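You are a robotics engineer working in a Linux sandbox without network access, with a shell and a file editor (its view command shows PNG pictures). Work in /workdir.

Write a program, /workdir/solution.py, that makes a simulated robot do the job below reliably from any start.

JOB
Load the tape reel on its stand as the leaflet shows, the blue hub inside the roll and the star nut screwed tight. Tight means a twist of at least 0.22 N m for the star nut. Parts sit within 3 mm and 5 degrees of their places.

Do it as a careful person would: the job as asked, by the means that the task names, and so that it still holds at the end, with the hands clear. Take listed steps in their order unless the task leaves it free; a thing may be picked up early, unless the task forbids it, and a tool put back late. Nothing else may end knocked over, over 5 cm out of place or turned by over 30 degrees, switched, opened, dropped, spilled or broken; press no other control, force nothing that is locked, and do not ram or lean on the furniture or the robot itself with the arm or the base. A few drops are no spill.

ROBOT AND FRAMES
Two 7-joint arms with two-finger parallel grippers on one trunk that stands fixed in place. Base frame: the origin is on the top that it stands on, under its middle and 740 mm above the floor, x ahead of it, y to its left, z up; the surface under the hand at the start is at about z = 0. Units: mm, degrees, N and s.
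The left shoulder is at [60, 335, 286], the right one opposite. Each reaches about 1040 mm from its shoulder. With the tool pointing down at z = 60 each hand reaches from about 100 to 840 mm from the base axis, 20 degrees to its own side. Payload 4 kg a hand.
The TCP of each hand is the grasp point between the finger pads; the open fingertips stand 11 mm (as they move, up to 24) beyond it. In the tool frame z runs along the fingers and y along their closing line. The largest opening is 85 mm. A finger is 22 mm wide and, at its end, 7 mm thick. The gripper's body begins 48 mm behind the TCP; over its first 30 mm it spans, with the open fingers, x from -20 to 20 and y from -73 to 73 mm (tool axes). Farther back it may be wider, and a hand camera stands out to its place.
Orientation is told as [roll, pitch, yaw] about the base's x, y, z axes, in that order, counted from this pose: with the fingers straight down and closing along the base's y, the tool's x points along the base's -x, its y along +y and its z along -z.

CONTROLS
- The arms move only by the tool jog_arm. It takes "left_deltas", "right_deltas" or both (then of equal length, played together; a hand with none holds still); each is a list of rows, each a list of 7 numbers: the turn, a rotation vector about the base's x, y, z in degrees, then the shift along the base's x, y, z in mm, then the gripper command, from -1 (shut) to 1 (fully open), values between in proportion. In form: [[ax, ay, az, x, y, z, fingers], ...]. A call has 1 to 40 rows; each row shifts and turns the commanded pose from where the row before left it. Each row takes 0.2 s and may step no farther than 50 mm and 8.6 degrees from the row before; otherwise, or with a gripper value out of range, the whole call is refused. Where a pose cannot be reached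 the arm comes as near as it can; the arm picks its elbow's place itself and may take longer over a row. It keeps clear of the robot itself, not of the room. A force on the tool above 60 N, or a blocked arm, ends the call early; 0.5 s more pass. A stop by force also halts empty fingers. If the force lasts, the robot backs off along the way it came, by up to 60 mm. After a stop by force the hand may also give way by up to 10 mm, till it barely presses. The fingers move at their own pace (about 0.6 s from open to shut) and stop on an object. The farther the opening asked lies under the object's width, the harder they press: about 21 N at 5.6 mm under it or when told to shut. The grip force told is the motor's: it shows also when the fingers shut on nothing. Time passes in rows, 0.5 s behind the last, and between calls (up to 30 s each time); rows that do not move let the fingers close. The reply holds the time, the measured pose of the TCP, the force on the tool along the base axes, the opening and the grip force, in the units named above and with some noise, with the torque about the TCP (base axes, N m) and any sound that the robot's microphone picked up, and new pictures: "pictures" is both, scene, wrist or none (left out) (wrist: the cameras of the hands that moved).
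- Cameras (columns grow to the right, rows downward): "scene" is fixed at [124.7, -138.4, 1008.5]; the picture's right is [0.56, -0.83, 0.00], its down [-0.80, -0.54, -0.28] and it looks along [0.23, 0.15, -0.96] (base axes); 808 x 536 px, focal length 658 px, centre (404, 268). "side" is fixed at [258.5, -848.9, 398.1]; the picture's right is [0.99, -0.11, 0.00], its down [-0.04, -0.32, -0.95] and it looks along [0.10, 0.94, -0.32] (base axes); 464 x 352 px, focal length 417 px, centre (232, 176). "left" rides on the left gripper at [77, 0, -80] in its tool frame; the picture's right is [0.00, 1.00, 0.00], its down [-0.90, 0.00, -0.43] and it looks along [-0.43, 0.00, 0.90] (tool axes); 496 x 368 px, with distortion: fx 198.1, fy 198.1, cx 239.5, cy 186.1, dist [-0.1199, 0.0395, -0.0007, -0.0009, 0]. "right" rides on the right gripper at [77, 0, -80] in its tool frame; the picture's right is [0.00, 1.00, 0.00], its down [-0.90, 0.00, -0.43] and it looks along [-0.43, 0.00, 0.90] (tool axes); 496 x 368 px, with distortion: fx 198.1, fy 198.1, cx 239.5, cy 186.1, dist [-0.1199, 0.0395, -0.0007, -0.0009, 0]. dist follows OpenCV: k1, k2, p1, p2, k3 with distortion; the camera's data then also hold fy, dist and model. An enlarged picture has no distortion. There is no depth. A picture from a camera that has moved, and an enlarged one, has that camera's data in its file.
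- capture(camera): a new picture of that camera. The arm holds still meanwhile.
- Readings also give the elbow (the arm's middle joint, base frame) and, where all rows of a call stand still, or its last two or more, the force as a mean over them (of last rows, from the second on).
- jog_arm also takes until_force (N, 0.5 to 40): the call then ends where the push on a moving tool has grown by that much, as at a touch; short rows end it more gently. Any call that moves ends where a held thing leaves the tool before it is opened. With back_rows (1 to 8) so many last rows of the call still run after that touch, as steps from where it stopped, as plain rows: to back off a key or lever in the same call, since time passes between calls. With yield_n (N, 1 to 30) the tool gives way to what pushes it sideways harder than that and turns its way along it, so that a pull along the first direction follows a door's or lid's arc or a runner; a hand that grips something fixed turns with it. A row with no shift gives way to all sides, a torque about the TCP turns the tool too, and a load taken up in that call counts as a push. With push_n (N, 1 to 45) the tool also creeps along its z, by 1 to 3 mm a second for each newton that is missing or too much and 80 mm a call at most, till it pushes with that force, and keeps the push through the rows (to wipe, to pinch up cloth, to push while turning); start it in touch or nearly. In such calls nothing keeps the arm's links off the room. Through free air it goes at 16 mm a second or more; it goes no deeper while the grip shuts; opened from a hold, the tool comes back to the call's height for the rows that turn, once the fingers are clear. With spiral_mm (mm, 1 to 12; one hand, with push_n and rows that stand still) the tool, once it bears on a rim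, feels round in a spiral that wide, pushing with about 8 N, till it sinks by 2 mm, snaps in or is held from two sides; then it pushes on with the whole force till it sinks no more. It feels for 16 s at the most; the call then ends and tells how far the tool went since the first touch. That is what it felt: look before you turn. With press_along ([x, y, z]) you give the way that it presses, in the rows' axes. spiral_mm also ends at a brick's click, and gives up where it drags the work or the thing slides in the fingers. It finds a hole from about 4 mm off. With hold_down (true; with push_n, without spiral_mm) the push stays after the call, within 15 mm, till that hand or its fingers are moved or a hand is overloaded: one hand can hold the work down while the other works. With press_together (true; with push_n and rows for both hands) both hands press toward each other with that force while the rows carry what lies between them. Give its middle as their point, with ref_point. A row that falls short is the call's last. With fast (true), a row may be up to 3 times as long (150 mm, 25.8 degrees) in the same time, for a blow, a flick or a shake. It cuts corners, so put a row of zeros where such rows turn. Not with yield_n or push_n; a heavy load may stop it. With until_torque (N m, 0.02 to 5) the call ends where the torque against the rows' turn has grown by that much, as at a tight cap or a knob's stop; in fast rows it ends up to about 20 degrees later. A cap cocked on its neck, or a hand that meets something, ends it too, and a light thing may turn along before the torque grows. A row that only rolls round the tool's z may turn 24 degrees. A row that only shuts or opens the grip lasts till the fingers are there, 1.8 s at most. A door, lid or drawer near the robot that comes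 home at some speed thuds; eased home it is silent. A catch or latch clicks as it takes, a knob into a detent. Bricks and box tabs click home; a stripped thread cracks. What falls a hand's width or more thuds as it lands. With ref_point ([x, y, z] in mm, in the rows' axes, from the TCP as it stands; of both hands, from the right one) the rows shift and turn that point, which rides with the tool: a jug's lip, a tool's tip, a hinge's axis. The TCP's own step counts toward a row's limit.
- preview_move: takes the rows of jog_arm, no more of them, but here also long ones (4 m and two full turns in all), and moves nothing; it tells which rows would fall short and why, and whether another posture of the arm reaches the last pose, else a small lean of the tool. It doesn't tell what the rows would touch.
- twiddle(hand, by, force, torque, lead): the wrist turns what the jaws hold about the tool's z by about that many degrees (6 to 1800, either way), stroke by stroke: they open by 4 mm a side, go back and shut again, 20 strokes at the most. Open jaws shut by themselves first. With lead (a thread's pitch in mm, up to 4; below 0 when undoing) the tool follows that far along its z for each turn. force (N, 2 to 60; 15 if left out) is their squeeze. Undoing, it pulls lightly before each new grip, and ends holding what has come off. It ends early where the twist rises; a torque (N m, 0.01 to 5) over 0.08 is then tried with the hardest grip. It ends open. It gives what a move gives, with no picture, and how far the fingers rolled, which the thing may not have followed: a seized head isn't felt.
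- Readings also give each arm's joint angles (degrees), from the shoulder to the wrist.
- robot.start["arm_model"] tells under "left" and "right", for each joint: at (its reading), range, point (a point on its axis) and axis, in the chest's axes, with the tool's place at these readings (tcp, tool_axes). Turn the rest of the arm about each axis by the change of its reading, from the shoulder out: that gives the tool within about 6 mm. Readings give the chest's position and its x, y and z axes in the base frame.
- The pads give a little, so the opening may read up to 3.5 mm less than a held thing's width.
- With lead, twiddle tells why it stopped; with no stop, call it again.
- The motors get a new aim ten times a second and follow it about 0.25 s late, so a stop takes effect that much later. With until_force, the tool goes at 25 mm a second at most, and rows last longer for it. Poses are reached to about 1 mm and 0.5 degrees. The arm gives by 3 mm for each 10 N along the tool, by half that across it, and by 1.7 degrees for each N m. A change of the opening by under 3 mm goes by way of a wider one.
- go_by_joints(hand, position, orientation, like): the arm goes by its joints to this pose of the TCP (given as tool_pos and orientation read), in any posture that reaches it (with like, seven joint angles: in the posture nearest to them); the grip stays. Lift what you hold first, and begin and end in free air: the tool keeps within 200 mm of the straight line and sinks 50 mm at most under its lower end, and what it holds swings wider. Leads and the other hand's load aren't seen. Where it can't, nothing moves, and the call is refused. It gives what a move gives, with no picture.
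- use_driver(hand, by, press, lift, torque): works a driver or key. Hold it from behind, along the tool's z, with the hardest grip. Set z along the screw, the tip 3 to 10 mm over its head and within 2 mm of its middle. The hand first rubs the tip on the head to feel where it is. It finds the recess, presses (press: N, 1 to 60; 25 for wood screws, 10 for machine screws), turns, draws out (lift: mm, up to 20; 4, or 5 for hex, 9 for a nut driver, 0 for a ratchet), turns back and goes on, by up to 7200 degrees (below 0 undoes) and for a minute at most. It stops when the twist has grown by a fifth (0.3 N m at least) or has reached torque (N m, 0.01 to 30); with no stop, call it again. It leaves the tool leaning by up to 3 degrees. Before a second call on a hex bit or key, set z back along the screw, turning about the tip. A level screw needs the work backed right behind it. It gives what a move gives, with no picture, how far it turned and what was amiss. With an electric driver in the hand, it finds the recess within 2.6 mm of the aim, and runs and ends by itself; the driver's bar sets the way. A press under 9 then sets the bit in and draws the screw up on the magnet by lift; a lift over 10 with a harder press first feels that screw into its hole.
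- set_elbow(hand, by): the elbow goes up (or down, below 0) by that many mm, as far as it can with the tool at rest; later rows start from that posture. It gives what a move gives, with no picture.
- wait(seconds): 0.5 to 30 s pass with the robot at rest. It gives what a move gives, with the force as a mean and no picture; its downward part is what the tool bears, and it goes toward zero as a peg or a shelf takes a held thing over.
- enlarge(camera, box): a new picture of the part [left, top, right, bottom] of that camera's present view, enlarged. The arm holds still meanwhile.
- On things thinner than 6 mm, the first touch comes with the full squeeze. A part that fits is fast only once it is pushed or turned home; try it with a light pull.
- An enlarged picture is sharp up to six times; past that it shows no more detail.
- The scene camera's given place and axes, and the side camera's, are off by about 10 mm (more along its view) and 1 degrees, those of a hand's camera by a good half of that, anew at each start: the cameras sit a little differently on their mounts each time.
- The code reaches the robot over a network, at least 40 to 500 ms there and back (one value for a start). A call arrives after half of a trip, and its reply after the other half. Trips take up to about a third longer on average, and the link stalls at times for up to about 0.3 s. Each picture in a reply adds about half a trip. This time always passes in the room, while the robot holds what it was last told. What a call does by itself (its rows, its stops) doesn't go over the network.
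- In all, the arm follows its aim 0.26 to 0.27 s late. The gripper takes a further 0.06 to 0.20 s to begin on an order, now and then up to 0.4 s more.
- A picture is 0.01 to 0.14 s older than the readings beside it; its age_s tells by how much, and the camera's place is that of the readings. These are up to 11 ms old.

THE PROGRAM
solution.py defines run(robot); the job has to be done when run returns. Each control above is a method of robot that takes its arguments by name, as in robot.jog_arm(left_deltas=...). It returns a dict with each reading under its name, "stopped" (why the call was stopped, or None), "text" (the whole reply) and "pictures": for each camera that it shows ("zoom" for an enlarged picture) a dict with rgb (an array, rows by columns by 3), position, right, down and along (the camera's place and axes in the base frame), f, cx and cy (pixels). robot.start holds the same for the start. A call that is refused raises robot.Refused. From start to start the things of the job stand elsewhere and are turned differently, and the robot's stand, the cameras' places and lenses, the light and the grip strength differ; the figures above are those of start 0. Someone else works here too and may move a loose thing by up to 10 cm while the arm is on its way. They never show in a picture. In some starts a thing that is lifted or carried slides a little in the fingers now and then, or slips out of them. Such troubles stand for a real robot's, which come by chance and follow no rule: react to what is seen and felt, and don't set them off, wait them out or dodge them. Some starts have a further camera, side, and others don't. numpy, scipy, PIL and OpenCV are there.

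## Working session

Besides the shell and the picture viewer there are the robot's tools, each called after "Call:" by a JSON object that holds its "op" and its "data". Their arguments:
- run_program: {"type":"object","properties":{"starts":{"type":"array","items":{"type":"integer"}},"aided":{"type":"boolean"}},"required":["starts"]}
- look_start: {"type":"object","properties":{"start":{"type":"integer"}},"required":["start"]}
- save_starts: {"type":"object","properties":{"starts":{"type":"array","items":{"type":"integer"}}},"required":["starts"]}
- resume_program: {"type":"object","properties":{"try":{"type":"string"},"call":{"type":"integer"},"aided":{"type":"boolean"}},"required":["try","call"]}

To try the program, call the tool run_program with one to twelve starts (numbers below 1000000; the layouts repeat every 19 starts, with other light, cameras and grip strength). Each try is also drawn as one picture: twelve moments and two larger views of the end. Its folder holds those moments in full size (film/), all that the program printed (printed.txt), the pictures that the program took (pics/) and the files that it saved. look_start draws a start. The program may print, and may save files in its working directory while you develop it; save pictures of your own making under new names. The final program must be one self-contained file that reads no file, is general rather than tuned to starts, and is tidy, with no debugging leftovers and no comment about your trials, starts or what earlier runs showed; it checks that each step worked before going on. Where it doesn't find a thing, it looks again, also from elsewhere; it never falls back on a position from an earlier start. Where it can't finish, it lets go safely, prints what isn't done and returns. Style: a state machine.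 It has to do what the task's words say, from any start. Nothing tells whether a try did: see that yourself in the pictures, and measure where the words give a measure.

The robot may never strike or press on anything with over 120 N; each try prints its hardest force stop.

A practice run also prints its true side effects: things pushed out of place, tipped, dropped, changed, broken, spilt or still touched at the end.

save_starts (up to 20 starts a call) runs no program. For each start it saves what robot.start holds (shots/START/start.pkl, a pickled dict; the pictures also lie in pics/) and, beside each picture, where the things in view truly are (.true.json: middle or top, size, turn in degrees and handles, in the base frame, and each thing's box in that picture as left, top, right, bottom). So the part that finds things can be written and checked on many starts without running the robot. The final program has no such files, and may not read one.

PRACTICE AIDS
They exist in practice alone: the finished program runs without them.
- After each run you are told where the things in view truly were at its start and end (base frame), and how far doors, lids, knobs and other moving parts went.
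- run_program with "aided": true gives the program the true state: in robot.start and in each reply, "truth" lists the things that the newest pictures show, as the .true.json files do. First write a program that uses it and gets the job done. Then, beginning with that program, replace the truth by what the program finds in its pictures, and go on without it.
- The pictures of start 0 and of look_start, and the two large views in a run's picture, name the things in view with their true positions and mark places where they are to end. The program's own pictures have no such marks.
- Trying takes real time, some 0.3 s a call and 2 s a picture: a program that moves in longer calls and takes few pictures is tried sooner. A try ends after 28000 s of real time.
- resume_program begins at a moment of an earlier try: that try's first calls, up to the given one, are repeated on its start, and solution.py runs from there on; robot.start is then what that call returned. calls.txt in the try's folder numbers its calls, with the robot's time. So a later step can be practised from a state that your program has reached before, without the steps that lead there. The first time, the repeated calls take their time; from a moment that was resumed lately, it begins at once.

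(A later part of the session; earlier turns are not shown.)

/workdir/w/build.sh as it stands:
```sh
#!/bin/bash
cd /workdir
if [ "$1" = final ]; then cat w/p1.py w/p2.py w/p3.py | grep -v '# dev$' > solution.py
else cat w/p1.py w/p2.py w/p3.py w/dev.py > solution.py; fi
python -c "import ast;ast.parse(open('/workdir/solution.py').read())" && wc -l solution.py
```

Call:
{"op": "run_program", "data": {"starts": [162,137,135], "aided": true}}

```text
start 162: the program ran to its end; ended at 247 s after 119 calls; force stops 0; side effects: none; picture: runs/052_start162/film.png
truly, at the start (base frame, mm): cork brake ring middle [511.0, -98.0, 5.0], turned 98.0 degrees; grey flange middle [713.0, 148.0, 8.0], turned -120.0 degrees; fresh tape roll middle [695.0, -48.0, 10.0], turned 180.0 degrees; blue core hub middle [551.0, 127.0, 17.0], turned 129.0 degrees; white flange middle [241.0, -60.0, 8.0], turned 21.0 degrees; thrust collar middle [398.0, 127.0, 6.0], turned 141.0 degrees; star nut middle [392.0, -25.0, 11.0], turned -24.0 degrees; leaflet middle [500.0, -320.0, 133.0], turned -177.0 degrees
truly, at the end (base frame, mm): cork brake ring middle [511.0, -98.0, 5.0], turned 98.0 degrees; grey flange middle [713.0, 148.0, 8.0], turned -120.0 degrees; fresh tape roll middle [692.0, -46.0, 10.0], turned 179.0 degrees; blue core hub middle [551.0, 127.0, 17.0], turned 129.0 degrees; white flange middle [241.0, -60.0, 8.0], turned 21.0 degrees; thrust collar middle [398.0, 127.0, 6.0], turned 141.0 degrees; star nut middle [392.0, -25.0, 11.0], turned -24.0 degrees; leaflet middle [500.0, -320.0, 133.0], turned -177.0 degrees
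[118] right free gap 53.4 shut F 26.7 | -0.3: sank -0 | -2.1: sank -1 | +1.0: sank -0 | +1.6: sank 0 | +2.2: sank 0 | +4.3: sank 12
[119] Not done: tape roll, blue hub, white flange, thrust collar, star nut

start 137: the program ran to its end; ended at 182 s after 115 calls; force stops 0; side effects: none; picture: runs/052_start137/film.png
truly, at the start (base frame, mm): cork brake ring middle [276.0, 242.0, 5.0], turned 146.0 degrees; grey flange middle [361.0, 387.0, 8.0], turned -94.0 degrees; fresh tape roll middle [410.0, 228.0, 10.0], turned -91.0 degrees; blue core hub middle [186.0, 89.0, 17.0], turned -152.0 degrees; white flange middle [574.0, -203.0, 8.0], turned 132.0 degrees; thrust collar middle [445.0, -49.0, 6.0], turned 104.0 degrees; star nut middle [414.0, 62.0, 11.0], turned -19.0 degrees; leaflet middle [632.0, 155.0, 133.0], turned -81.0 degrees
truly, at the end (base frame, mm): cork brake ring middle [276.0, 242.0, 5.0], turned 146.0 degrees; grey flange middle [361.0, 387.0, 8.0], turned -94.0 degrees; fresh tape roll middle [408.0, 227.0, 10.0], turned -91.0 degrees; blue core hub middle [186.0, 89.0, 17.0], turned -152.0 degrees; white flange middle [574.0, -203.0, 8.0], turned 132.0 degrees; thrust collar middle [445.0, -49.0, 6.0], turned 104.0 degrees; star nut middle [414.0, 62.0, 11.0], turned -19.0 degrees; leaflet middle [632.0, 155.0, 133.0], turned -81.0 degrees
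[114] left free gap 53.5 shut F 34.7 | -0.5: sank -0 | -1.2: sank -0 | +0.4: sank -0 | +1.7: sank -0 | +2.7: sank -0 | +3.6: sank -0
[115] Not done: tape roll, blue hub, white flange, thrust collar, star nut

start 135: the program ran to its end; ended at 224 s after 123 calls; force stops 0; side effects: none; picture: runs/052_start135/film.png
truly, at the start (base frame, mm): cork brake ring middle [311.0, -79.0, 5.0], turned -166.0 degrees; grey flange middle [165.0, -100.0, 8.0], turned 161.0 degrees; fresh tape roll middle [234.0, 86.0, 10.0], turned 157.0 degrees; blue core hub middle [694.0, 107.0, 17.0], turned 117.0 degrees; white flange middle [813.0, -134.0, 8.0], turned 177.0 degrees; thrust collar middle [634.0, -31.0, 6.0], turned -51.0 degrees; star nut middle [410.0, 76.0, 11.0], turned 49.0 degrees; leaflet middle [455.0, 311.0, 133.0], turned 5.0 degrees
truly, at the end (base frame, mm): cork brake ring middle [311.0, -79.0, 5.0], turned -166.0 degrees; grey flange middle [165.0, -100.0, 8.0], turned 161.0 degrees; fresh tape roll middle [231.0, 84.0, 10.0], turned 157.0 degrees; blue core hub middle [694.0, 107.0, 17.0], turned 117.0 degrees; white flange middle [813.0, -134.0, 8.0], turned 177.0 degrees; thrust collar middle [634.0, -31.0, 6.0], turned -51.0 degrees; star nut middle [410.0, 76.0, 11.0], turned 49.0 degrees; leaflet middle [455.0, 311.0, 133.0], turned 5.0 degrees
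[122] left free gap 53.4 shut F 17.1 | +0.4: sank -1 | -1.4: sank -0 | +0.2: sank 0 | +2.3: sank -0 | +2.8: sank -0 | +4.2: sank -1
[123] Not done: tape roll, blue hub, white flange, thrust collar, star nut
```

```bash
cd /workdir && bash w/build.sh final; grep -h calibrated runs/051_start*/log.txt | cut -c1-170
```

```text
1541 solution.py
grep: runs/051_start*/log.txt: No such file or directory
```

```bash
cd /workdir && cp solution.py w/final_053.py && grep -h calibrated runs/052_start162/log.txt | cut -c1-170; awk 'length>120' solution.py | wc -l; grep -cE 'log\("|keep\(|keep_chart|nudge|truth|pickle|# dev|open\(|Spy|experiment|overhang' solution.py; python -m py_compile solution.py && echo compiles
```

```text
[19 53s] calibrated right [ -2.62  -6.66 -20.3   -0.23   0.54  -0.28] [539.41  18.2    0.87] 0.13 [-0.72 -0.04 -0.6 ] [ 2.87 -0.11 -4.86]
[34 91s] calibrated left [-0.32 -3.27 11.55  0.43  0.31  0.05] [539.09  18.34   0.22] 0.15 [-0.91  0.18  0.6 ] [-0.02 -0.11  0.08]
0
0
compiles
```

Call:
{"op": "run_program", "data": {"starts": [162,910,163,164,165,166,167,168,169,170,171,172], "aided": false}}

```text
start 162: the program ran to its end; ended at 807 s after 314 calls; force stops 0; side effects: none; picture: runs/053_start162/film.png
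truly, at the start (base frame, mm): cork brake ring middle [511.0, -98.0, 5.0], turned 98.0 degrees; grey flange middle [713.0, 148.0, 8.0], turned -120.0 degrees; fresh tape roll middle [695.0, -48.0, 10.0], turned 180.0 degrees; blue core hub middle [551.0, 127.0, 17.0], turned 129.0 degrees; white flange middle [241.0, -60.0, 8.0], turned 21.0 degrees; thrust collar middle [398.0, 127.0, 6.0], turned 141.0 degrees; star nut middle [392.0, -25.0, 11.0], turned -24.0 degrees; leaflet middle [500.0, -320.0, 133.0], turned -177.0 degrees
truly, at the end (base frame, mm): cork brake ring middle [540.0, 18.0, 35.0], turned 97.0 degrees; grey flange middle [540.0, 18.0, 48.0], turned -120.0 degrees; fresh tape roll middle [540.0, 18.0, 53.0], turned 179.0 degrees; blue core hub middle [540.0, 18.0, 60.0], turned 129.0 degrees; white flange middle [540.0, 18.0, 71.0], turned 20.0 degrees; thrust collar middle [540.0, 18.0, 85.0], turned 135.0 degrees; star nut middle [540.0, 18.0, 101.0], turned -7.0 degrees; leaflet middle [500.0, -320.0, 133.0], turned -177.0 degrees
carry: the left arm was stopped: stopped in row 6 (left hand): the held thing left the tool; the commanded pose is now the measured one
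carry: the right arm was stopped: stopped in row 2 (right hand): the held thing left the tool; the commanded pose is now the measured one
The reel is loaded and the star nut is tight.

start 910: the program ran to its end; ended at 814 s after 333 calls; force stops 0; side effects: none; picture: runs/053_start910/film.png
truly, at the start (base frame, mm): cork brake ring middle [318.0, -87.0, 5.0], turned 130.0 degrees; grey flange middle [139.0, -11.0, 8.0], turned -96.0 degrees; fresh tape roll middle [386.0, 86.0, 10.0], turned 167.0 degrees; blue core hub middle [503.0, -165.0, 17.0], turned 77.0 degrees; white flange middle [825.0, -5.0, 8.0], turned -17.0 degrees; thrust collar middle [604.0, -129.0, 6.0], turned 21.0 degrees; star nut middle [695.0, 50.0, 11.0], turned 23.0 degrees; leaflet middle [515.0, 308.0, 133.0], turned -2.0 degrees
truly, at the end (base frame, mm): cork brake ring middle [460.0, -18.0, 35.0], turned 130.0 degrees; grey flange middle [460.0, -18.0, 48.0], turned -95.0 degrees; fresh tape roll middle [460.0, -18.0, 53.0], turned 167.0 degrees; blue core hub middle [460.0, -18.0, 60.0], turned 75.0 degrees; white flange middle [461.0, -18.0, 71.0], turned -18.0 degrees; thrust collar middle [460.0, -18.0, 85.0], turned 26.0 degrees; star nut middle [460.0, -18.0, 101.0], turned 38.0 degrees; leaflet middle [515.0, 308.0, 133.0], turned -2.0 degrees
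The reel is loaded and the star nut is tight.

start 163: the program ran to its end; ended at 648 s after 312 calls; force stops 0; side effects: none; picture: runs/053_start163/film.png
truly, at the start (base frame, mm): cork brake ring middle [173.0, 243.0, 5.0], turned 30.0 degrees; grey flange middle [316.0, 420.0, 8.0], turned -103.0 degrees; fresh tape roll middle [422.0, 250.0, 10.0], turned -90.0 degrees; blue core hub middle [221.0, -26.0, 17.0], turned -173.0 degrees; white flange middle [447.0, -217.0, 8.0], turned -132.0 degrees; thrust collar middle [234.0, 125.0, 6.0], turned -36.0 degrees; star nut middle [471.0, 106.0, 11.0], turned -116.0 degrees; leaflet middle [668.0, 119.0, 133.0], turned -86.0 degrees
truly, at the end (base frame, mm): cork brake ring middle [332.0, 90.0, 35.0], turned 34.0 degrees; grey flange middle [332.0, 90.0, 48.0], turned -104.0 degrees; fresh tape roll middle [332.0, 90.0, 53.0], turned -90.0 degrees; blue core hub middle [332.0, 90.0, 60.0], turned -173.0 degrees; white flange middle [333.0, 90.0, 71.0], turned -132.0 degrees; thrust collar middle [332.0, 90.0, 85.0], turned -36.0 degrees; star nut middle [332.0, 90.0, 101.0], turned -140.0 degrees
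carry: the left arm was stopped: stopped in row 7 (left hand): the held thing left the tool; the commanded pose is now the measured one
The reel is loaded and the star nut is tight.

start 164: the program ran to its end; ended at 704 s after 320 calls; force stops 0; side effects: none; picture: runs/053_start164/film.png
truly, at the start (base frame, mm): cork brake ring middle [440.0, -192.0, 5.0], turned -87.0 degrees; grey flange middle [211.0, -185.0, 8.0], turned -159.0 degrees; fresh tape roll middle [244.0, 66.0, 10.0], turned 13.0 degrees; blue core hub middle [702.0, -13.0, 17.0], turned 71.0 degrees; white flange middle [866.0, -69.0, 8.0], turned -130.0 degrees; thrust collar middle [599.0, -104.0, 6.0], turned -109.0 degrees; star nut middle [378.0, 95.0, 11.0], turned -157.0 degrees; leaflet middle [529.0, 281.0, 133.0], turned -3.0 degrees
truly, at the end (base frame, mm): cork brake ring middle [460.0, -18.0, 35.0], turned -87.0 degrees; grey flange middle [460.0, -18.0, 48.0], turned -158.0 degrees; fresh tape roll middle [460.0, -18.0, 53.0], turned 13.0 degrees; blue core hub middle [460.0, -18.0, 60.0], turned 71.0 degrees; white flange middle [460.0, -18.0, 71.0], turned -130.0 degrees; thrust collar middle [460.0, -18.0, 85.0], turned -110.0 degrees; star nut middle [460.0, -18.0, 101.0], turned -140.0 degrees; leaflet middle [529.0, 281.0, 133.0], turned -3.0 degrees
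The reel is loaded and the star nut is tight.

start 165: the program ran to its end; ended at 667 s after 328 calls; force stops 0; side effects: none; picture: runs/053_start165/film.png
truly, at the start (base frame, mm): cork brake ring middle [237.0, 26.0, 5.0], turned 84.0 degrees; grey flange middle [188.0, 293.0, 8.0], turned -89.0 degrees; fresh tape roll middle [408.0, 276.0, 10.0], turned 179.0 degrees; blue core hub middle [344.0, -51.0, 17.0], turned 88.0 degrees; white flange middle [300.0, -218.0, 8.0], turned -131.0 degrees; thrust collar middle [474.0, 90.0, 6.0], turned -161.0 degrees; star nut middle [191.0, 113.0, 11.0], turned -164.0 degrees; leaflet middle [643.0, 199.0, 133.0], turned -82.0 degrees
truly, at the end (base frame, mm): cork brake ring middle [332.0, 90.0, 35.0], turned 84.0 degrees; grey flange middle [332.0, 90.0, 48.0], turned -90.0 degrees; fresh tape roll middle [332.0, 90.0, 53.0], turned 178.0 degrees; blue core hub middle [332.0, 90.0, 60.0], turned 87.0 degrees; white flange middle [333.0, 90.0, 71.0], turned -131.0 degrees; thrust collar middle [332.0, 90.0, 85.0], turned -161.0 degrees; star nut middle [332.0, 90.0, 101.0], turned 145.0 degrees
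The reel is loaded and the star nut is tight.

start 166: the program ran to its end; ended at 642 s after 298 calls; force stops 0; side effects: none; picture: runs/053_start166/film.png
truly, at the start (base frame, mm): cork brake ring middle [186.0, 198.0, 5.0], turned 155.0 degrees; grey flange middle [253.0, 439.0, 8.0], turned 0.0 degrees; fresh tape roll middle [451.0, 232.0, 10.0], turned 8.0 degrees; blue core hub middle [399.0, 95.0, 17.0], turned -131.0 degrees; white flange middle [370.0, -172.0, 8.0], turned 26.0 degrees; thrust collar middle [408.0, 425.0, 6.0], turned -138.0 degrees; star nut middle [143.0, 30.0, 11.0], turned 102.0 degrees; leaflet middle [648.0, 248.0, 133.0], turned -95.0 degrees
truly, at the end (base frame, mm): cork brake ring middle [332.0, 190.0, 35.0], turned 153.0 degrees; grey flange middle [332.0, 190.0, 48.0], turned 0.0 degrees; fresh tape roll middle [332.0, 190.0, 53.0], turned 8.0 degrees; blue core hub middle [332.0, 190.0, 60.0], turned -131.0 degrees; white flange middle [332.0, 190.0, 71.0], turned 26.0 degrees; thrust collar middle [332.0, 190.0, 85.0], turned -138.0 degrees; star nut middle [332.0, 190.0, 101.0], turned 170.0 degrees
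The reel is loaded and the star nut is tight.

start 167: the program ran to its end; ended at 775 s after 333 calls; force stops 0; side effects: none; picture: runs/053_start167/film.png
truly, at the start (base frame, mm): cork brake ring middle [450.0, -151.0, 5.0], turned -176.0 degrees; grey flange middle [190.0, -134.0, 8.0], turned 158.0 degrees; fresh tape roll middle [212.0, 83.0, 10.0], turned 128.0 degrees; blue core hub middle [614.0, -2.0, 17.0], turned -86.0 degrees; white flange middle [790.0, -65.0, 8.0], turned -72.0 degrees; thrust collar middle [408.0, 129.0, 6.0], turned 166.0 degrees; star nut middle [693.0, 140.0, 11.0], turned -142.0 degrees; leaflet middle [576.0, 305.0, 133.0], turned 6.0 degrees
truly, at the end (base frame, mm): cork brake ring middle [460.0, -18.0, 35.0], turned -174.0 degrees; grey flange middle [460.0, -18.0, 48.0], turned 158.0 degrees; fresh tape roll middle [460.0, -19.0, 53.0], turned 128.0 degrees; blue core hub middle [460.0, -19.0, 60.0], turned -86.0 degrees; white flange middle [460.0, -19.0, 71.0], turned -78.0 degrees; thrust collar middle [460.0, -18.0, 85.0], turned 165.0 degrees; star nut middle [460.0, -18.0, 101.0], turned -139.0 degrees; leaflet middle [576.0, 305.0, 133.0], turned 6.0 degrees
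grasp: the cork ring is no longer where it was
The reel is loaded and the star nut is tight.

start 168: the program ran to its end; ended at 712 s after 308 calls; force stops 0; side effects: none; picture: runs/053_start168/film.png
truly, at the start (base frame, mm): cork brake ring middle [442.0, 119.0, 5.0], turned -22.0 degrees; grey flange middle [310.0, -177.0, 8.0], turned -15.0 degrees; fresh tape roll middle [316.0, 25.0, 10.0], turned -12.0 degrees; blue core hub middle [604.0, -35.0, 17.0], turned 61.0 degrees; white flange middle [763.0, 183.0, 8.0], turned -100.0 degrees; thrust collar middle [508.0, -101.0, 6.0], turned 176.0 degrees; star nut middle [705.0, -184.0, 11.0], turned -25.0 degrees; leaflet middle [423.0, 300.0, 133.0], turned 8.0 degrees
truly, at the end (base frame, mm): cork brake ring middle [460.0, -18.0, 35.0], turned -21.0 degrees; grey flange middle [460.0, -18.0, 48.0], turned -15.0 degrees; fresh tape roll middle [460.0, -18.0, 53.0], turned -12.0 degrees; blue core hub middle [460.0, -18.0, 60.0], turned 61.0 degrees; white flange middle [461.0, -19.0, 71.0], turned -100.0 degrees; thrust collar middle [460.0, -18.0, 85.0], turned 175.0 degrees; star nut middle [460.0, -18.0, 101.0], turned -5.0 degrees; leaflet middle [423.0, 300.0, 133.0], turned 8.0 degrees
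grasp: the blue hub is no longer where it was
The reel is loaded and the star nut is tight.

start 169: the program ran to its end; ended at 828 s after 335 calls; force stops 0; side effects: none; picture: runs/053_start169/film.png
truly, at the start (base frame, mm): cork brake ring middle [318.0, -87.0, 5.0], turned 130.0 degrees; grey flange middle [139.0, -11.0, 8.0], turned -96.0 degrees; fresh tape roll middle [386.0, 86.0, 10.0], turned 167.0 degrees; blue core hub middle [503.0, -165.0, 17.0], turned 77.0 degrees; white flange middle [825.0, -5.0, 8.0], turned -17.0 degrees; thrust collar middle [604.0, -129.0, 6.0], turned 21.0 degrees; star nut middle [695.0, 50.0, 11.0], turned 23.0 degrees; leaflet middle [515.0, 308.0, 133.0], turned -2.0 degrees
truly, at the end (base frame, mm): cork brake ring middle [460.0, -18.0, 35.0], turned 130.0 degrees; grey flange middle [460.0, -18.0, 48.0], turned -96.0 degrees; fresh tape roll middle [460.0, -18.0, 53.0], turned 167.0 degrees; blue core hub middle [460.0, -18.0, 60.0], turned 73.0 degrees; white flange middle [461.0, -18.0, 71.0], turned -17.0 degrees; thrust collar middle [460.0, -18.0, 85.0], turned 20.0 degrees; star nut middle [460.0, -18.0, 101.0], turned 37.0 degrees; leaflet middle [515.0, 308.0, 133.0], turned -2.0 degrees
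grasp: the blue hub is no longer where it was
The reel is loaded and the star nut is tight.

start 170: the program ran to its end; ended at 717 s after 354 calls; force stops 0; side effects: none; picture: runs/053_start170/film.png
truly, at the start (base frame, mm): cork brake ring middle [567.0, 118.0, 5.0], turned 15.0 degrees; grey flange middle [887.0, 31.0, 8.0], turned 118.0 degrees; fresh tape roll middle [600.0, -91.0, 10.0], turned 178.0 degrees; blue core hub middle [696.0, 27.0, 17.0], turned 171.0 degrees; white flange middle [245.0, 64.0, 8.0], turned -38.0 degrees; thrust collar middle [320.0, -105.0, 6.0], turned 115.0 degrees; star nut middle [475.0, 197.0, 11.0], turned -25.0 degrees; leaflet middle [453.0, -281.0, 133.0], turned -179.0 degrees
truly, at the end (base frame, mm): cork brake ring middle [540.0, 18.0, 35.0], turned 11.0 degrees; grey flange middle [540.0, 18.0, 48.0], turned 118.0 degrees; fresh tape roll middle [540.0, 18.0, 53.0], turned 178.0 degrees; blue core hub middle [540.0, 18.0, 60.0], turned 170.0 degrees; white flange middle [541.0, 18.0, 71.0], turned -34.0 degrees; thrust collar middle [540.0, 18.0, 85.0], turned 115.0 degrees; star nut middle [540.0, 18.0, 101.0], turned -15.0 degrees; leaflet middle [453.0, -281.0, 133.0], turned -179.0 degrees
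carry: the white flange is no longer between the fingers
carry: the thrust collar is no longer between the fingers
The reel is loaded and the star nut is tight.

start 171: the program ran to its end; ended at 583 s after 274 calls; force stops 0; side effects: none; picture: runs/053_start171/film.png
truly, at the start (base frame, mm): cork brake ring middle [434.0, 265.0, 5.0], turned 2.0 degrees; grey flange middle [141.0, 116.0, 8.0], turned 73.0 degrees; fresh tape roll middle [445.0, 114.0, 10.0], turned 163.0 degrees; blue core hub middle [428.0, -29.0, 17.0], turned -91.0 degrees; white flange middle [331.0, -289.0, 8.0], turned -20.0 degrees; thrust collar middle [220.0, -46.0, 6.0], turned 100.0 degrees; star nut middle [485.0, -113.0, 11.0], turned -89.0 degrees; leaflet middle [658.0, -108.0, 133.0], turned -87.0 degrees
truly, at the end (base frame, mm): cork brake ring middle [332.0, -110.0, 35.0], turned 2.0 degrees; grey flange middle [332.0, -110.0, 48.0], turned 73.0 degrees; fresh tape roll middle [332.0, -110.0, 53.0], turned 163.0 degrees; blue core hub middle [332.0, -110.0, 60.0], turned -91.0 degrees; white flange middle [332.0, -111.0, 71.0], turned -20.0 degrees; thrust collar middle [332.0, -110.0, 85.0], turned 99.0 degrees; star nut middle [332.0, -110.0, 101.0], turned -59.0 degrees
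The reel is loaded and the star nut is tight.

start 172: the program ran to its end; ended at 736 s after 318 calls; force stops 0; side effects: none; picture: runs/053_start172/film.png
truly, at the start (base frame, mm): cork brake ring middle [305.0, 64.0, 5.0], turned 22.0 degrees; grey flange middle [462.0, 529.0, 8.0], turned -108.0 degrees; fresh tape roll middle [370.0, 344.0, 10.0], turned -115.0 degrees; blue core hub middle [209.0, 383.0, 17.0], turned -179.0 degrees; white flange middle [155.0, -130.0, 8.0], turned -103.0 degrees; thrust collar middle [399.0, 52.0, 6.0], turned 32.0 degrees; star nut middle [362.0, -36.0, 11.0], turned -64.0 degrees; leaflet middle [649.0, 177.0, 133.0], turned -87.0 degrees
truly, at the end (base frame, mm): cork brake ring middle [332.0, 190.0, 35.0], turned 21.0 degrees; grey flange middle [332.0, 190.0, 48.0], turned -109.0 degrees; fresh tape roll middle [332.0, 190.0, 53.0], turned -115.0 degrees; blue core hub middle [332.0, 190.0, 60.0], turned -172.0 degrees; white flange middle [332.0, 191.0, 71.0], turned -102.0 degrees; thrust collar middle [332.0, 190.0, 85.0], turned 31.0 degrees; star nut middle [332.0, 190.0, 101.0], turned -43.0 degrees
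set_down: the left arm was stopped: stopped in row 10 (left hand): the held thing left the tool; the commanded pose is now the measured one
The reel is loaded and the star nut is tight.
```

```bash
cd /workdir && cmp solution.py w/final_053.py && echo same && wc -l solution.py && python -m py_compile solution.py && ls runs | tail -15
```

```text
same
1541 solution.py
052_start135
052_start137
052_start162
053_start162
053_start163
053_start164
053_start165
053_start166
053_start167
053_start168
053_start169
053_start170
053_start171
053_start172
053_start910
```

Call:
{"op": "run_program", "data": {"starts": [173,174,175,176,177,178,179,180,181,182]}}

```text
start 173: the program ran to its end; ended at 718 s after 324 calls; force stops 0; side effects: none; picture: runs/054_start173/film.png
truly, at the start (base frame, mm): cork brake ring middle [311.0, -79.0, 5.0], turned -166.0 degrees; grey flange middle [165.0, -100.0, 8.0], turned 161.0 degrees; fresh tape roll middle [234.0, 86.0, 10.0], turned 157.0 degrees; blue core hub middle [694.0, 108.0, 17.0], turned 117.0 degrees; white flange middle [813.0, -134.0, 8.0], turned 177.0 degrees; thrust collar middle [634.0, -31.0, 6.0], turned -51.0 degrees; star nut middle [410.0, 76.0, 11.0], turned 49.0 degrees; leaflet middle [455.0, 311.0, 133.0], turned 5.0 degrees
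truly, at the end (base frame, mm): cork brake ring middle [460.0, -18.0, 35.0], turned -166.0 degrees; grey flange middle [460.0, -18.0, 48.0], turned 161.0 degrees; fresh tape roll middle [460.0, -18.0, 53.0], turned 157.0 degrees; blue core hub middle [460.0, -18.0, 60.0], turned 117.0 degrees; white flange middle [460.0, -18.0, 71.0], turned 177.0 degrees; thrust collar middle [460.0, -18.0, 85.0], turned -52.0 degrees; star nut middle [460.0, -18.0, 101.0], turned -13.0 degrees; leaflet middle [455.0, 311.0, 133.0], turned 5.0 degrees
The reel is loaded and the star nut is tight.

start 174: the program ran to its end; ended at 680 s after 337 calls; force stops 0; side effects: none; picture: runs/054_start174/film.png
truly, at the start (base frame, mm): cork brake ring middle [430.0, 129.0, 5.0], turned -133.0 degrees; grey flange middle [248.0, 307.0, 8.0], turned -81.0 degrees; fresh tape roll middle [448.0, 277.0, 10.0], turned -73.0 degrees; blue core hub middle [205.0, -13.0, 17.0], turned -1.0 degrees; white flange middle [296.0, -270.0, 8.0], turned -111.0 degrees; thrust collar middle [210.0, 133.0, 6.0], turned 38.0 degrees; star nut middle [469.0, -86.0, 11.0], turned 3.0 degrees; leaflet middle [659.0, 33.0, 133.0], turned -86.0 degrees
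truly, at the end (base frame, mm): cork brake ring middle [332.0, 90.0, 35.0], turned -133.0 degrees; grey flange middle [332.0, 90.0, 48.0], turned -81.0 degrees; fresh tape roll middle [331.0, 90.0, 53.0], turned -73.0 degrees; blue core hub middle [332.0, 90.0, 60.0], turned 4.0 degrees; white flange middle [332.0, 90.0, 71.0], turned -114.0 degrees; thrust collar middle [332.0, 90.0, 85.0], turned 37.0 degrees; star nut middle [332.0, 90.0, 101.0], turned 35.0 degrees
carry: the left arm was stopped: stopped in row 7 (left hand): the held thing left the tool; the commanded pose is now the measured one
carry: the right arm was stopped: stopped in row 7 (right hand): the held thing left the tool; the commanded pose is now the measured one
The reel is loaded and the star nut is tight.

start 175: the program ran to its end; ended at 610 s after 306 calls; force stops 0; side effects: none; picture: runs/054_start175/film.png
truly, at the start (base frame, mm): cork brake ring middle [276.0, 242.0, 5.0], turned 146.0 degrees; grey flange middle [361.0, 388.0, 8.0], turned -94.0 degrees; fresh tape roll middle [410.0, 229.0, 10.0], turned -91.0 degrees; blue core hub middle [186.0, 89.0, 17.0], turned -152.0 degrees; white flange middle [574.0, -203.0, 8.0], turned 132.0 degrees; thrust collar middle [445.0, -48.0, 6.0], turned 104.0 degrees; star nut middle [414.0, 62.0, 11.0], turned -19.0 degrees; leaflet middle [632.0, 155.0, 133.0], turned -81.0 degrees
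truly, at the end (base frame, mm): cork brake ring middle [332.0, 90.0, 35.0], turned 145.0 degrees; grey flange middle [332.0, 90.0, 48.0], turned -95.0 degrees; fresh tape roll middle [332.0, 90.0, 53.0], turned -91.0 degrees; blue core hub middle [332.0, 90.0, 60.0], turned -152.0 degrees; white flange middle [333.0, 90.0, 71.0], turned 135.0 degrees; thrust collar middle [332.0, 90.0, 85.0], turned 104.0 degrees; star nut middle [332.0, 90.0, 101.0], turned 71.0 degrees
grasp: the white flange is no longer where it was
The reel is loaded and the star nut is tight.

start 176: the program ran to its end; ended at 623 s after 287 calls; force stops 0; side effects: none; picture: runs/054_start176/film.png
truly, at the start (base frame, mm): cork brake ring middle [421.0, 99.0, 5.0], turned -20.0 degrees; grey flange middle [241.0, -217.0, 8.0], turned 22.0 degrees; fresh tape roll middle [312.0, 98.0, 10.0], turned -174.0 degrees; blue core hub middle [529.0, -209.0, 17.0], turned 30.0 degrees; white flange middle [756.0, 171.0, 8.0], turned 175.0 degrees; thrust collar middle [568.0, -48.0, 6.0], turned -49.0 degrees; star nut middle [596.0, 49.0, 11.0], turned -105.0 degrees; leaflet middle [408.0, 313.0, 133.0], turned -5.0 degrees
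truly, at the end (base frame, mm): cork brake ring middle [460.0, -18.0, 35.0], turned -20.0 degrees; grey flange middle [460.0, -18.0, 48.0], turned 22.0 degrees; fresh tape roll middle [460.0, -18.0, 53.0], turned -174.0 degrees; blue core hub middle [460.0, -18.0, 60.0], turned 29.0 degrees; white flange middle [461.0, -18.0, 71.0], turned 175.0 degrees; thrust collar middle [460.0, -18.0, 85.0], turned -50.0 degrees; star nut middle [460.0, -18.0, 101.0], turned -152.0 degrees; leaflet middle [408.0, 313.0, 133.0], turned -5.0 degrees
The reel is loaded and the star nut is tight.

start 177: the program ran to its end; ended at 666 s after 300 calls; force stops 0; side effects: none; picture: runs/054_start177/film.png
truly, at the start (base frame, mm): cork brake ring middle [434.0, -139.0, 5.0], turned 36.0 degrees; grey flange middle [191.0, -7.0, 8.0], turned -40.0 degrees; fresh tape roll middle [426.0, 118.0, 10.0], turned -179.0 degrees; blue core hub middle [680.0, -102.0, 17.0], turned -106.0 degrees; white flange middle [732.0, 70.0, 8.0], turned -104.0 degrees; thrust collar middle [560.0, 83.0, 6.0], turned 33.0 degrees; star nut middle [517.0, -150.0, 11.0], turned 145.0 degrees; leaflet middle [435.0, 317.0, 133.0], turned -4.0 degrees
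truly, at the end (base frame, mm): cork brake ring middle [460.0, -18.0, 35.0], turned 31.0 degrees; grey flange middle [460.0, -18.0, 48.0], turned -39.0 degrees; fresh tape roll middle [460.0, -18.0, 53.0], turned -178.0 degrees; blue core hub middle [460.0, -18.0, 60.0], turned -106.0 degrees; white flange middle [460.0, -18.0, 71.0], turned -104.0 degrees; thrust collar middle [460.0, -18.0, 85.0], turned 33.0 degrees; star nut middle [460.0, -18.0, 101.0], turned 154.0 degrees; leaflet middle [435.0, 317.0, 133.0], turned -4.0 degrees
The reel is loaded and the star nut is tight.

start 178: the program ran to its end; ended at 595 s after 287 calls; force stops 0; side effects: none; picture: runs/054_start178/film.png
truly, at the start (base frame, mm): cork brake ring middle [465.0, 214.0, 5.0], turned -2.0 degrees; grey flange middle [420.0, 380.0, 8.0], turned 26.0 degrees; fresh tape roll middle [447.0, -7.0, 10.0], turned 81.0 degrees; blue core hub middle [230.0, 192.0, 17.0], turned -118.0 degrees; white flange middle [307.0, -226.0, 8.0], turned 16.0 degrees; thrust collar middle [196.0, -33.0, 6.0], turned -146.0 degrees; star nut middle [211.0, 76.0, 11.0], turned -17.0 degrees; leaflet middle [654.0, 117.0, 133.0], turned -89.0 degrees
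truly, at the end (base frame, mm): cork brake ring middle [332.0, 90.0, 35.0], turned -1.0 degrees; grey flange middle [332.0, 90.0, 48.0], turned 26.0 degrees; fresh tape roll middle [332.0, 90.0, 53.0], turned 81.0 degrees; blue core hub middle [332.0, 90.0, 60.0], turned -118.0 degrees; white flange middle [333.0, 90.0, 71.0], turned 16.0 degrees; thrust collar middle [332.0, 90.0, 85.0], turned -147.0 degrees; star nut middle [332.0, 90.0, 101.0], turned -115.0 degrees
The reel is loaded and the star nut is tight.

start 179: the program ran to its end; ended at 652 s after 309 calls; force stops 0; side effects: none; picture: runs/054_start179/film.png
truly, at the start (base frame, mm): cork brake ring middle [440.0, 92.0, 5.0], turned 147.0 degrees; grey flange middle [446.0, 424.0, 8.0], turned 107.0 degrees; fresh tape roll middle [217.0, 242.0, 10.0], turned 35.0 degrees; blue core hub middle [156.0, 92.0, 17.0], turned -10.0 degrees; white flange middle [477.0, -276.0, 8.0], turned 40.0 degrees; thrust collar middle [153.0, 0.0, 6.0], turned 147.0 degrees; star nut middle [371.0, 211.0, 11.0], turned -102.0 degrees; leaflet middle [660.0, 61.0, 133.0], turned -93.0 degrees
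truly, at the end (base frame, mm): cork brake ring middle [332.0, 90.0, 35.0], turned 147.0 degrees; grey flange middle [332.0, 90.0, 48.0], turned 107.0 degrees; fresh tape roll middle [332.0, 89.0, 53.0], turned 35.0 degrees; blue core hub middle [332.0, 90.0, 60.0], turned -11.0 degrees; white flange middle [333.0, 90.0, 71.0], turned 40.0 degrees; thrust collar middle [332.0, 90.0, 85.0], turned 148.0 degrees; star nut middle [332.0, 90.0, 101.0], turned 156.0 degrees
The reel is loaded and the star nut is tight.

start 180: the program ran to its end; ended at 710 s after 328 calls; force stops 0; side effects: none; picture: runs/054_start180/film.png
truly, at the start (base frame, mm): cork brake ring middle [185.0, 222.0, 5.0], turned 135.0 degrees; grey flange middle [271.0, 467.0, 8.0], turned -60.0 degrees; fresh tape roll middle [384.0, 297.0, 10.0], turned 94.0 degrees; blue core hub middle [400.0, 160.0, 17.0], turned -138.0 degrees; white flange middle [324.0, -286.0, 8.0], turned 34.0 degrees; thrust collar middle [377.0, -62.0, 6.0], turned -134.0 degrees; star nut middle [285.0, -12.0, 11.0], turned 147.0 degrees; leaflet middle [580.0, 67.0, 133.0], turned -89.0 degrees
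truly, at the end (base frame, mm): cork brake ring middle [282.0, 140.0, 35.0], turned 119.0 degrees; grey flange middle [282.0, 140.0, 48.0], turned -60.0 degrees; fresh tape roll middle [282.0, 140.0, 53.0], turned 94.0 degrees; blue core hub middle [282.0, 140.0, 60.0], turned -138.0 degrees; white flange middle [282.0, 140.0, 71.0], turned 33.0 degrees; thrust collar middle [282.0, 140.0, 85.0], turned -134.0 degrees; star nut middle [282.0, 140.0, 101.0], turned 141.0 degrees
grasp: the cork ring is no longer where it was
The reel is loaded and the star nut is tight.

start 181: the program ran to its end; ended at 741 s after 292 calls; force stops 0; side effects: none; picture: runs/054_start181/film.png
truly, at the start (base frame, mm): cork brake ring middle [511.0, -98.0, 5.0], turned 98.0 degrees; grey flange middle [713.0, 148.0, 8.0], turned -120.0 degrees; fresh tape roll middle [695.0, -48.0, 10.0], turned 180.0 degrees; blue core hub middle [551.0, 127.0, 17.0], turned 129.0 degrees; white flange middle [241.0, -60.0, 8.0], turned 21.0 degrees; thrust collar middle [398.0, 127.0, 6.0], turned 141.0 degrees; star nut middle [392.0, -25.0, 11.0], turned -24.0 degrees; leaflet middle [500.0, -320.0, 133.0], turned -177.0 degrees
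truly, at the end (base frame, mm): cork brake ring middle [540.0, 18.0, 35.0], turned 97.0 degrees; grey flange middle [540.0, 18.0, 48.0], turned -120.0 degrees; fresh tape roll middle [540.0, 18.0, 53.0], turned 180.0 degrees; blue core hub middle [540.0, 18.0, 60.0], turned 129.0 degrees; white flange middle [540.0, 19.0, 71.0], turned 20.0 degrees; thrust collar middle [540.0, 18.0, 85.0], turned 136.0 degrees; star nut middle [540.0, 18.0, 101.0], turned -14.0 degrees; leaflet middle [500.0, -320.0, 133.0], turned -177.0 degrees
The reel is loaded and the star nut is tight.

start 182: the program ran to its end; ended at 794 s after 364 calls; force stops 0; side effects: none; picture: runs/054_start182/film.png
truly, at the start (base frame, mm): cork brake ring middle [173.0, 243.0, 5.0], turned 30.0 degrees; grey flange middle [316.0, 420.0, 8.0], turned -103.0 degrees; fresh tape roll middle [422.0, 250.0, 10.0], turned -90.0 degrees; blue core hub middle [221.0, -26.0, 17.0], turned -173.0 degrees; white flange middle [447.0, -217.0, 8.0], turned -132.0 degrees; thrust collar middle [234.0, 126.0, 6.0], turned -36.0 degrees; star nut middle [471.0, 107.0, 11.0], turned -116.0 degrees; leaflet middle [668.0, 119.0, 133.0], turned -86.0 degrees
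truly, at the end (base frame, mm): cork brake ring middle [332.0, 90.0, 35.0], turned 26.0 degrees; grey flange middle [332.0, 90.0, 48.0], turned -103.0 degrees; fresh tape roll middle [332.0, 90.0, 53.0], turned -90.0 degrees; blue core hub middle [332.0, 90.0, 60.0], turned -171.0 degrees; white flange middle [332.0, 91.0, 71.0], turned -132.0 degrees; thrust collar middle [332.0, 90.0, 85.0], turned -27.0 degrees; star nut middle [332.0, 90.0, 101.0], turned -83.0 degrees
carry: the left arm was stopped: stopped in row 7 (left hand): the held thing left the tool; the commanded pose is now the measured one
The reel is loaded and the star nut is tight.
```

View /workdir/runs/054_start174/film.png

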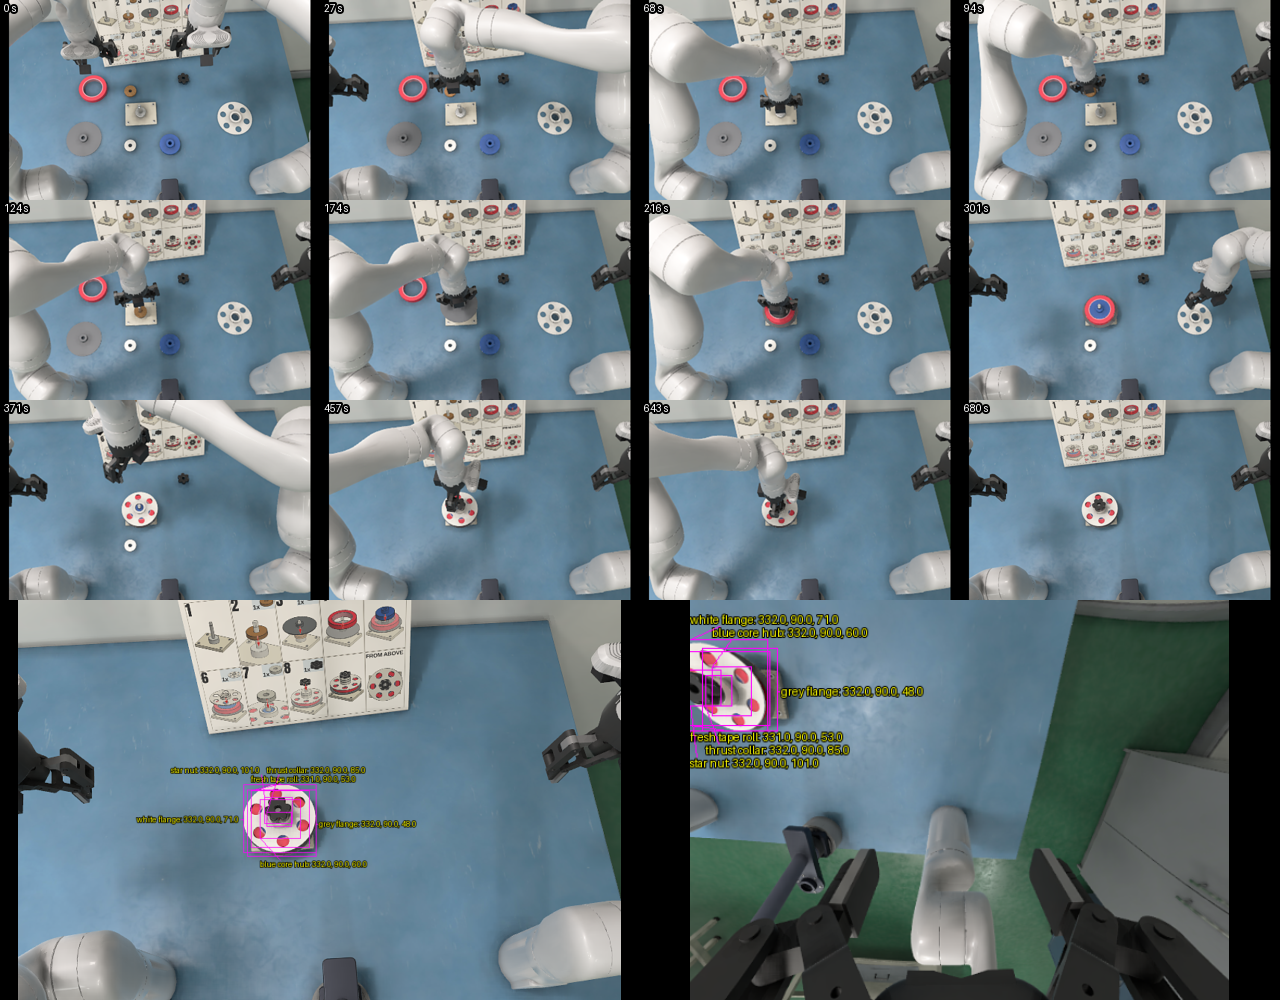

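```bash
cd /workdir && cmp solution.py w/final_053.py && echo same; for d in runs/053_start* runs/054_start*; do echo "$d: slips=$(grep -c 'left the tool' $d/printed.txt) moved=$(grep -c 'no longer' $d/printed.txt) lines=$(wc -l < $d/printed.txt) | $(tail -1 $d/printed.txt)"; done; grep -nE "open\(|imwrite|pickle|truth|np\.load|np\.save" solution.py
```

```text
same
runs/053_start162: slips=2 moved=0 lines=3 | The reel is loaded and the star nut is tight.
runs/053_start163: slips=1 moved=0 lines=2 | The reel is loaded and the star nut is tight.
runs/053_start164: slips=0 moved=0 lines=1 | The reel is loaded and the star nut is tight.
runs/053_start165: slips=0 moved=0 lines=1 | The reel is loaded and the star nut is tight.
runs/053_start166: slips=0 moved=0 lines=1 | The reel is loaded and the star nut is tight.
runs/053_start167: slips=0 moved=1 lines=2 | The reel is loaded and the star nut is tight.
runs/053_start168: slips=0 moved=1 lines=2 | The reel is loaded and the star nut is tight.
runs/053_start169: slips=0 moved=1 lines=2 | The reel is loaded and the star nut is tight.
runs/053_start170: slips=0 moved=2 lines=3 | The reel is loaded and the star nut is tight.
runs/053_start171: slips=0 moved=0 lines=1 | The reel is loaded and the star nut is tight.
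runs/053_start172: slips=1 moved=0 lines=2 | The reel is loaded and the star nut is tight.
runs/053_start910: slips=0 moved=0 lines=1 | The reel is loaded and the star nut is tight.
runs/054_start173: slips=0 moved=0 lines=1 | The reel is loaded and the star nut is tight.
runs/054_start174: slips=2 moved=0 lines=3 | The reel is loaded and the star nut is tight.
runs/054_start175: slips=0 moved=1 lines=2 | The reel is loaded and the star nut is tight.
runs/054_start176: slips=0 moved=0 lines=1 | The reel is loaded and the star nut is tight.
runs/054_start177: slips=0 moved=0 lines=1 | The reel is loaded and the star nut is tight.
runs/054_start178: slips=0 moved=0 lines=1 | The reel is loaded and the star nut is tight.
runs/054_start179: slips=0 moved=0 lines=1 | The reel is loaded and the star nut is tight.
runs/054_start180: slips=0 moved=1 lines=2 | The reel is loaded and the star nut is tight.
runs/054_start181: slips=0 moved=0 lines=1 | The reel is loaded and the star nut is tight.
runs/054_start182: slips=1 moved=0 lines=2 | The reel is loaded and the star nut is tight.
```

```bash
cd /workdir && grep -v "The reel is loaded" runs/053_start*/printed.txt runs/054_start*/printed.txt; grep -n "no longer" solution.py
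```

```text
runs/053_start162/printed.txt:carry: the left arm was stopped: stopped in row 6 (left hand): the held thing left the tool; the commanded pose is now the measured one
runs/053_start162/printed.txt:carry: the right arm was stopped: stopped in row 2 (right hand): the held thing left the tool; the commanded pose is now the measured one
runs/053_start163/printed.txt:carry: the left arm was stopped: stopped in row 7 (left hand): the held thing left the tool; the commanded pose is now the measured one
runs/053_start167/printed.txt:grasp: the cork ring is no longer where it was
runs/053_start168/printed.txt:grasp: the blue hub is no longer where it was
runs/053_start169/printed.txt:grasp: the blue hub is no longer where it was
runs/053_start170/printed.txt:carry: the white flange is no longer between the fingers
runs/053_start170/printed.txt:carry: the thrust collar is no longer between the fingers
runs/053_start172/printed.txt:set_down: the left arm was stopped: stopped in row 10 (left hand): the held thing left the tool; the commanded pose is now the measured one
runs/054_start174/printed.txt:carry: the left arm was stopped: stopped in row 7 (left hand): the held thing left the tool; the commanded pose is now the measured one
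runs/054_start174/printed.txt:carry: the right arm was stopped: stopped in row 7 (right hand): the held thing left the tool; the commanded pose is now the measured one
runs/054_start175/printed.txt:grasp: the white flange is no longer where it was
runs/054_start180/printed.txt:grasp: the cork ring is no longer where it was
runs/054_start182/printed.txt:carry: the left arm was stopped: stopped in row 7 (left hand): the held thing left the tool; the commanded pose is now the measured one
1056:        """The present part's pose from where the hand is now, or None if it no longer lies near pose."""
1091:            raise Trouble(f"the {self.part.name} is no longer between the fingers")
1336:            raise Trouble(f"the {part.name} is no longer where it was")
```

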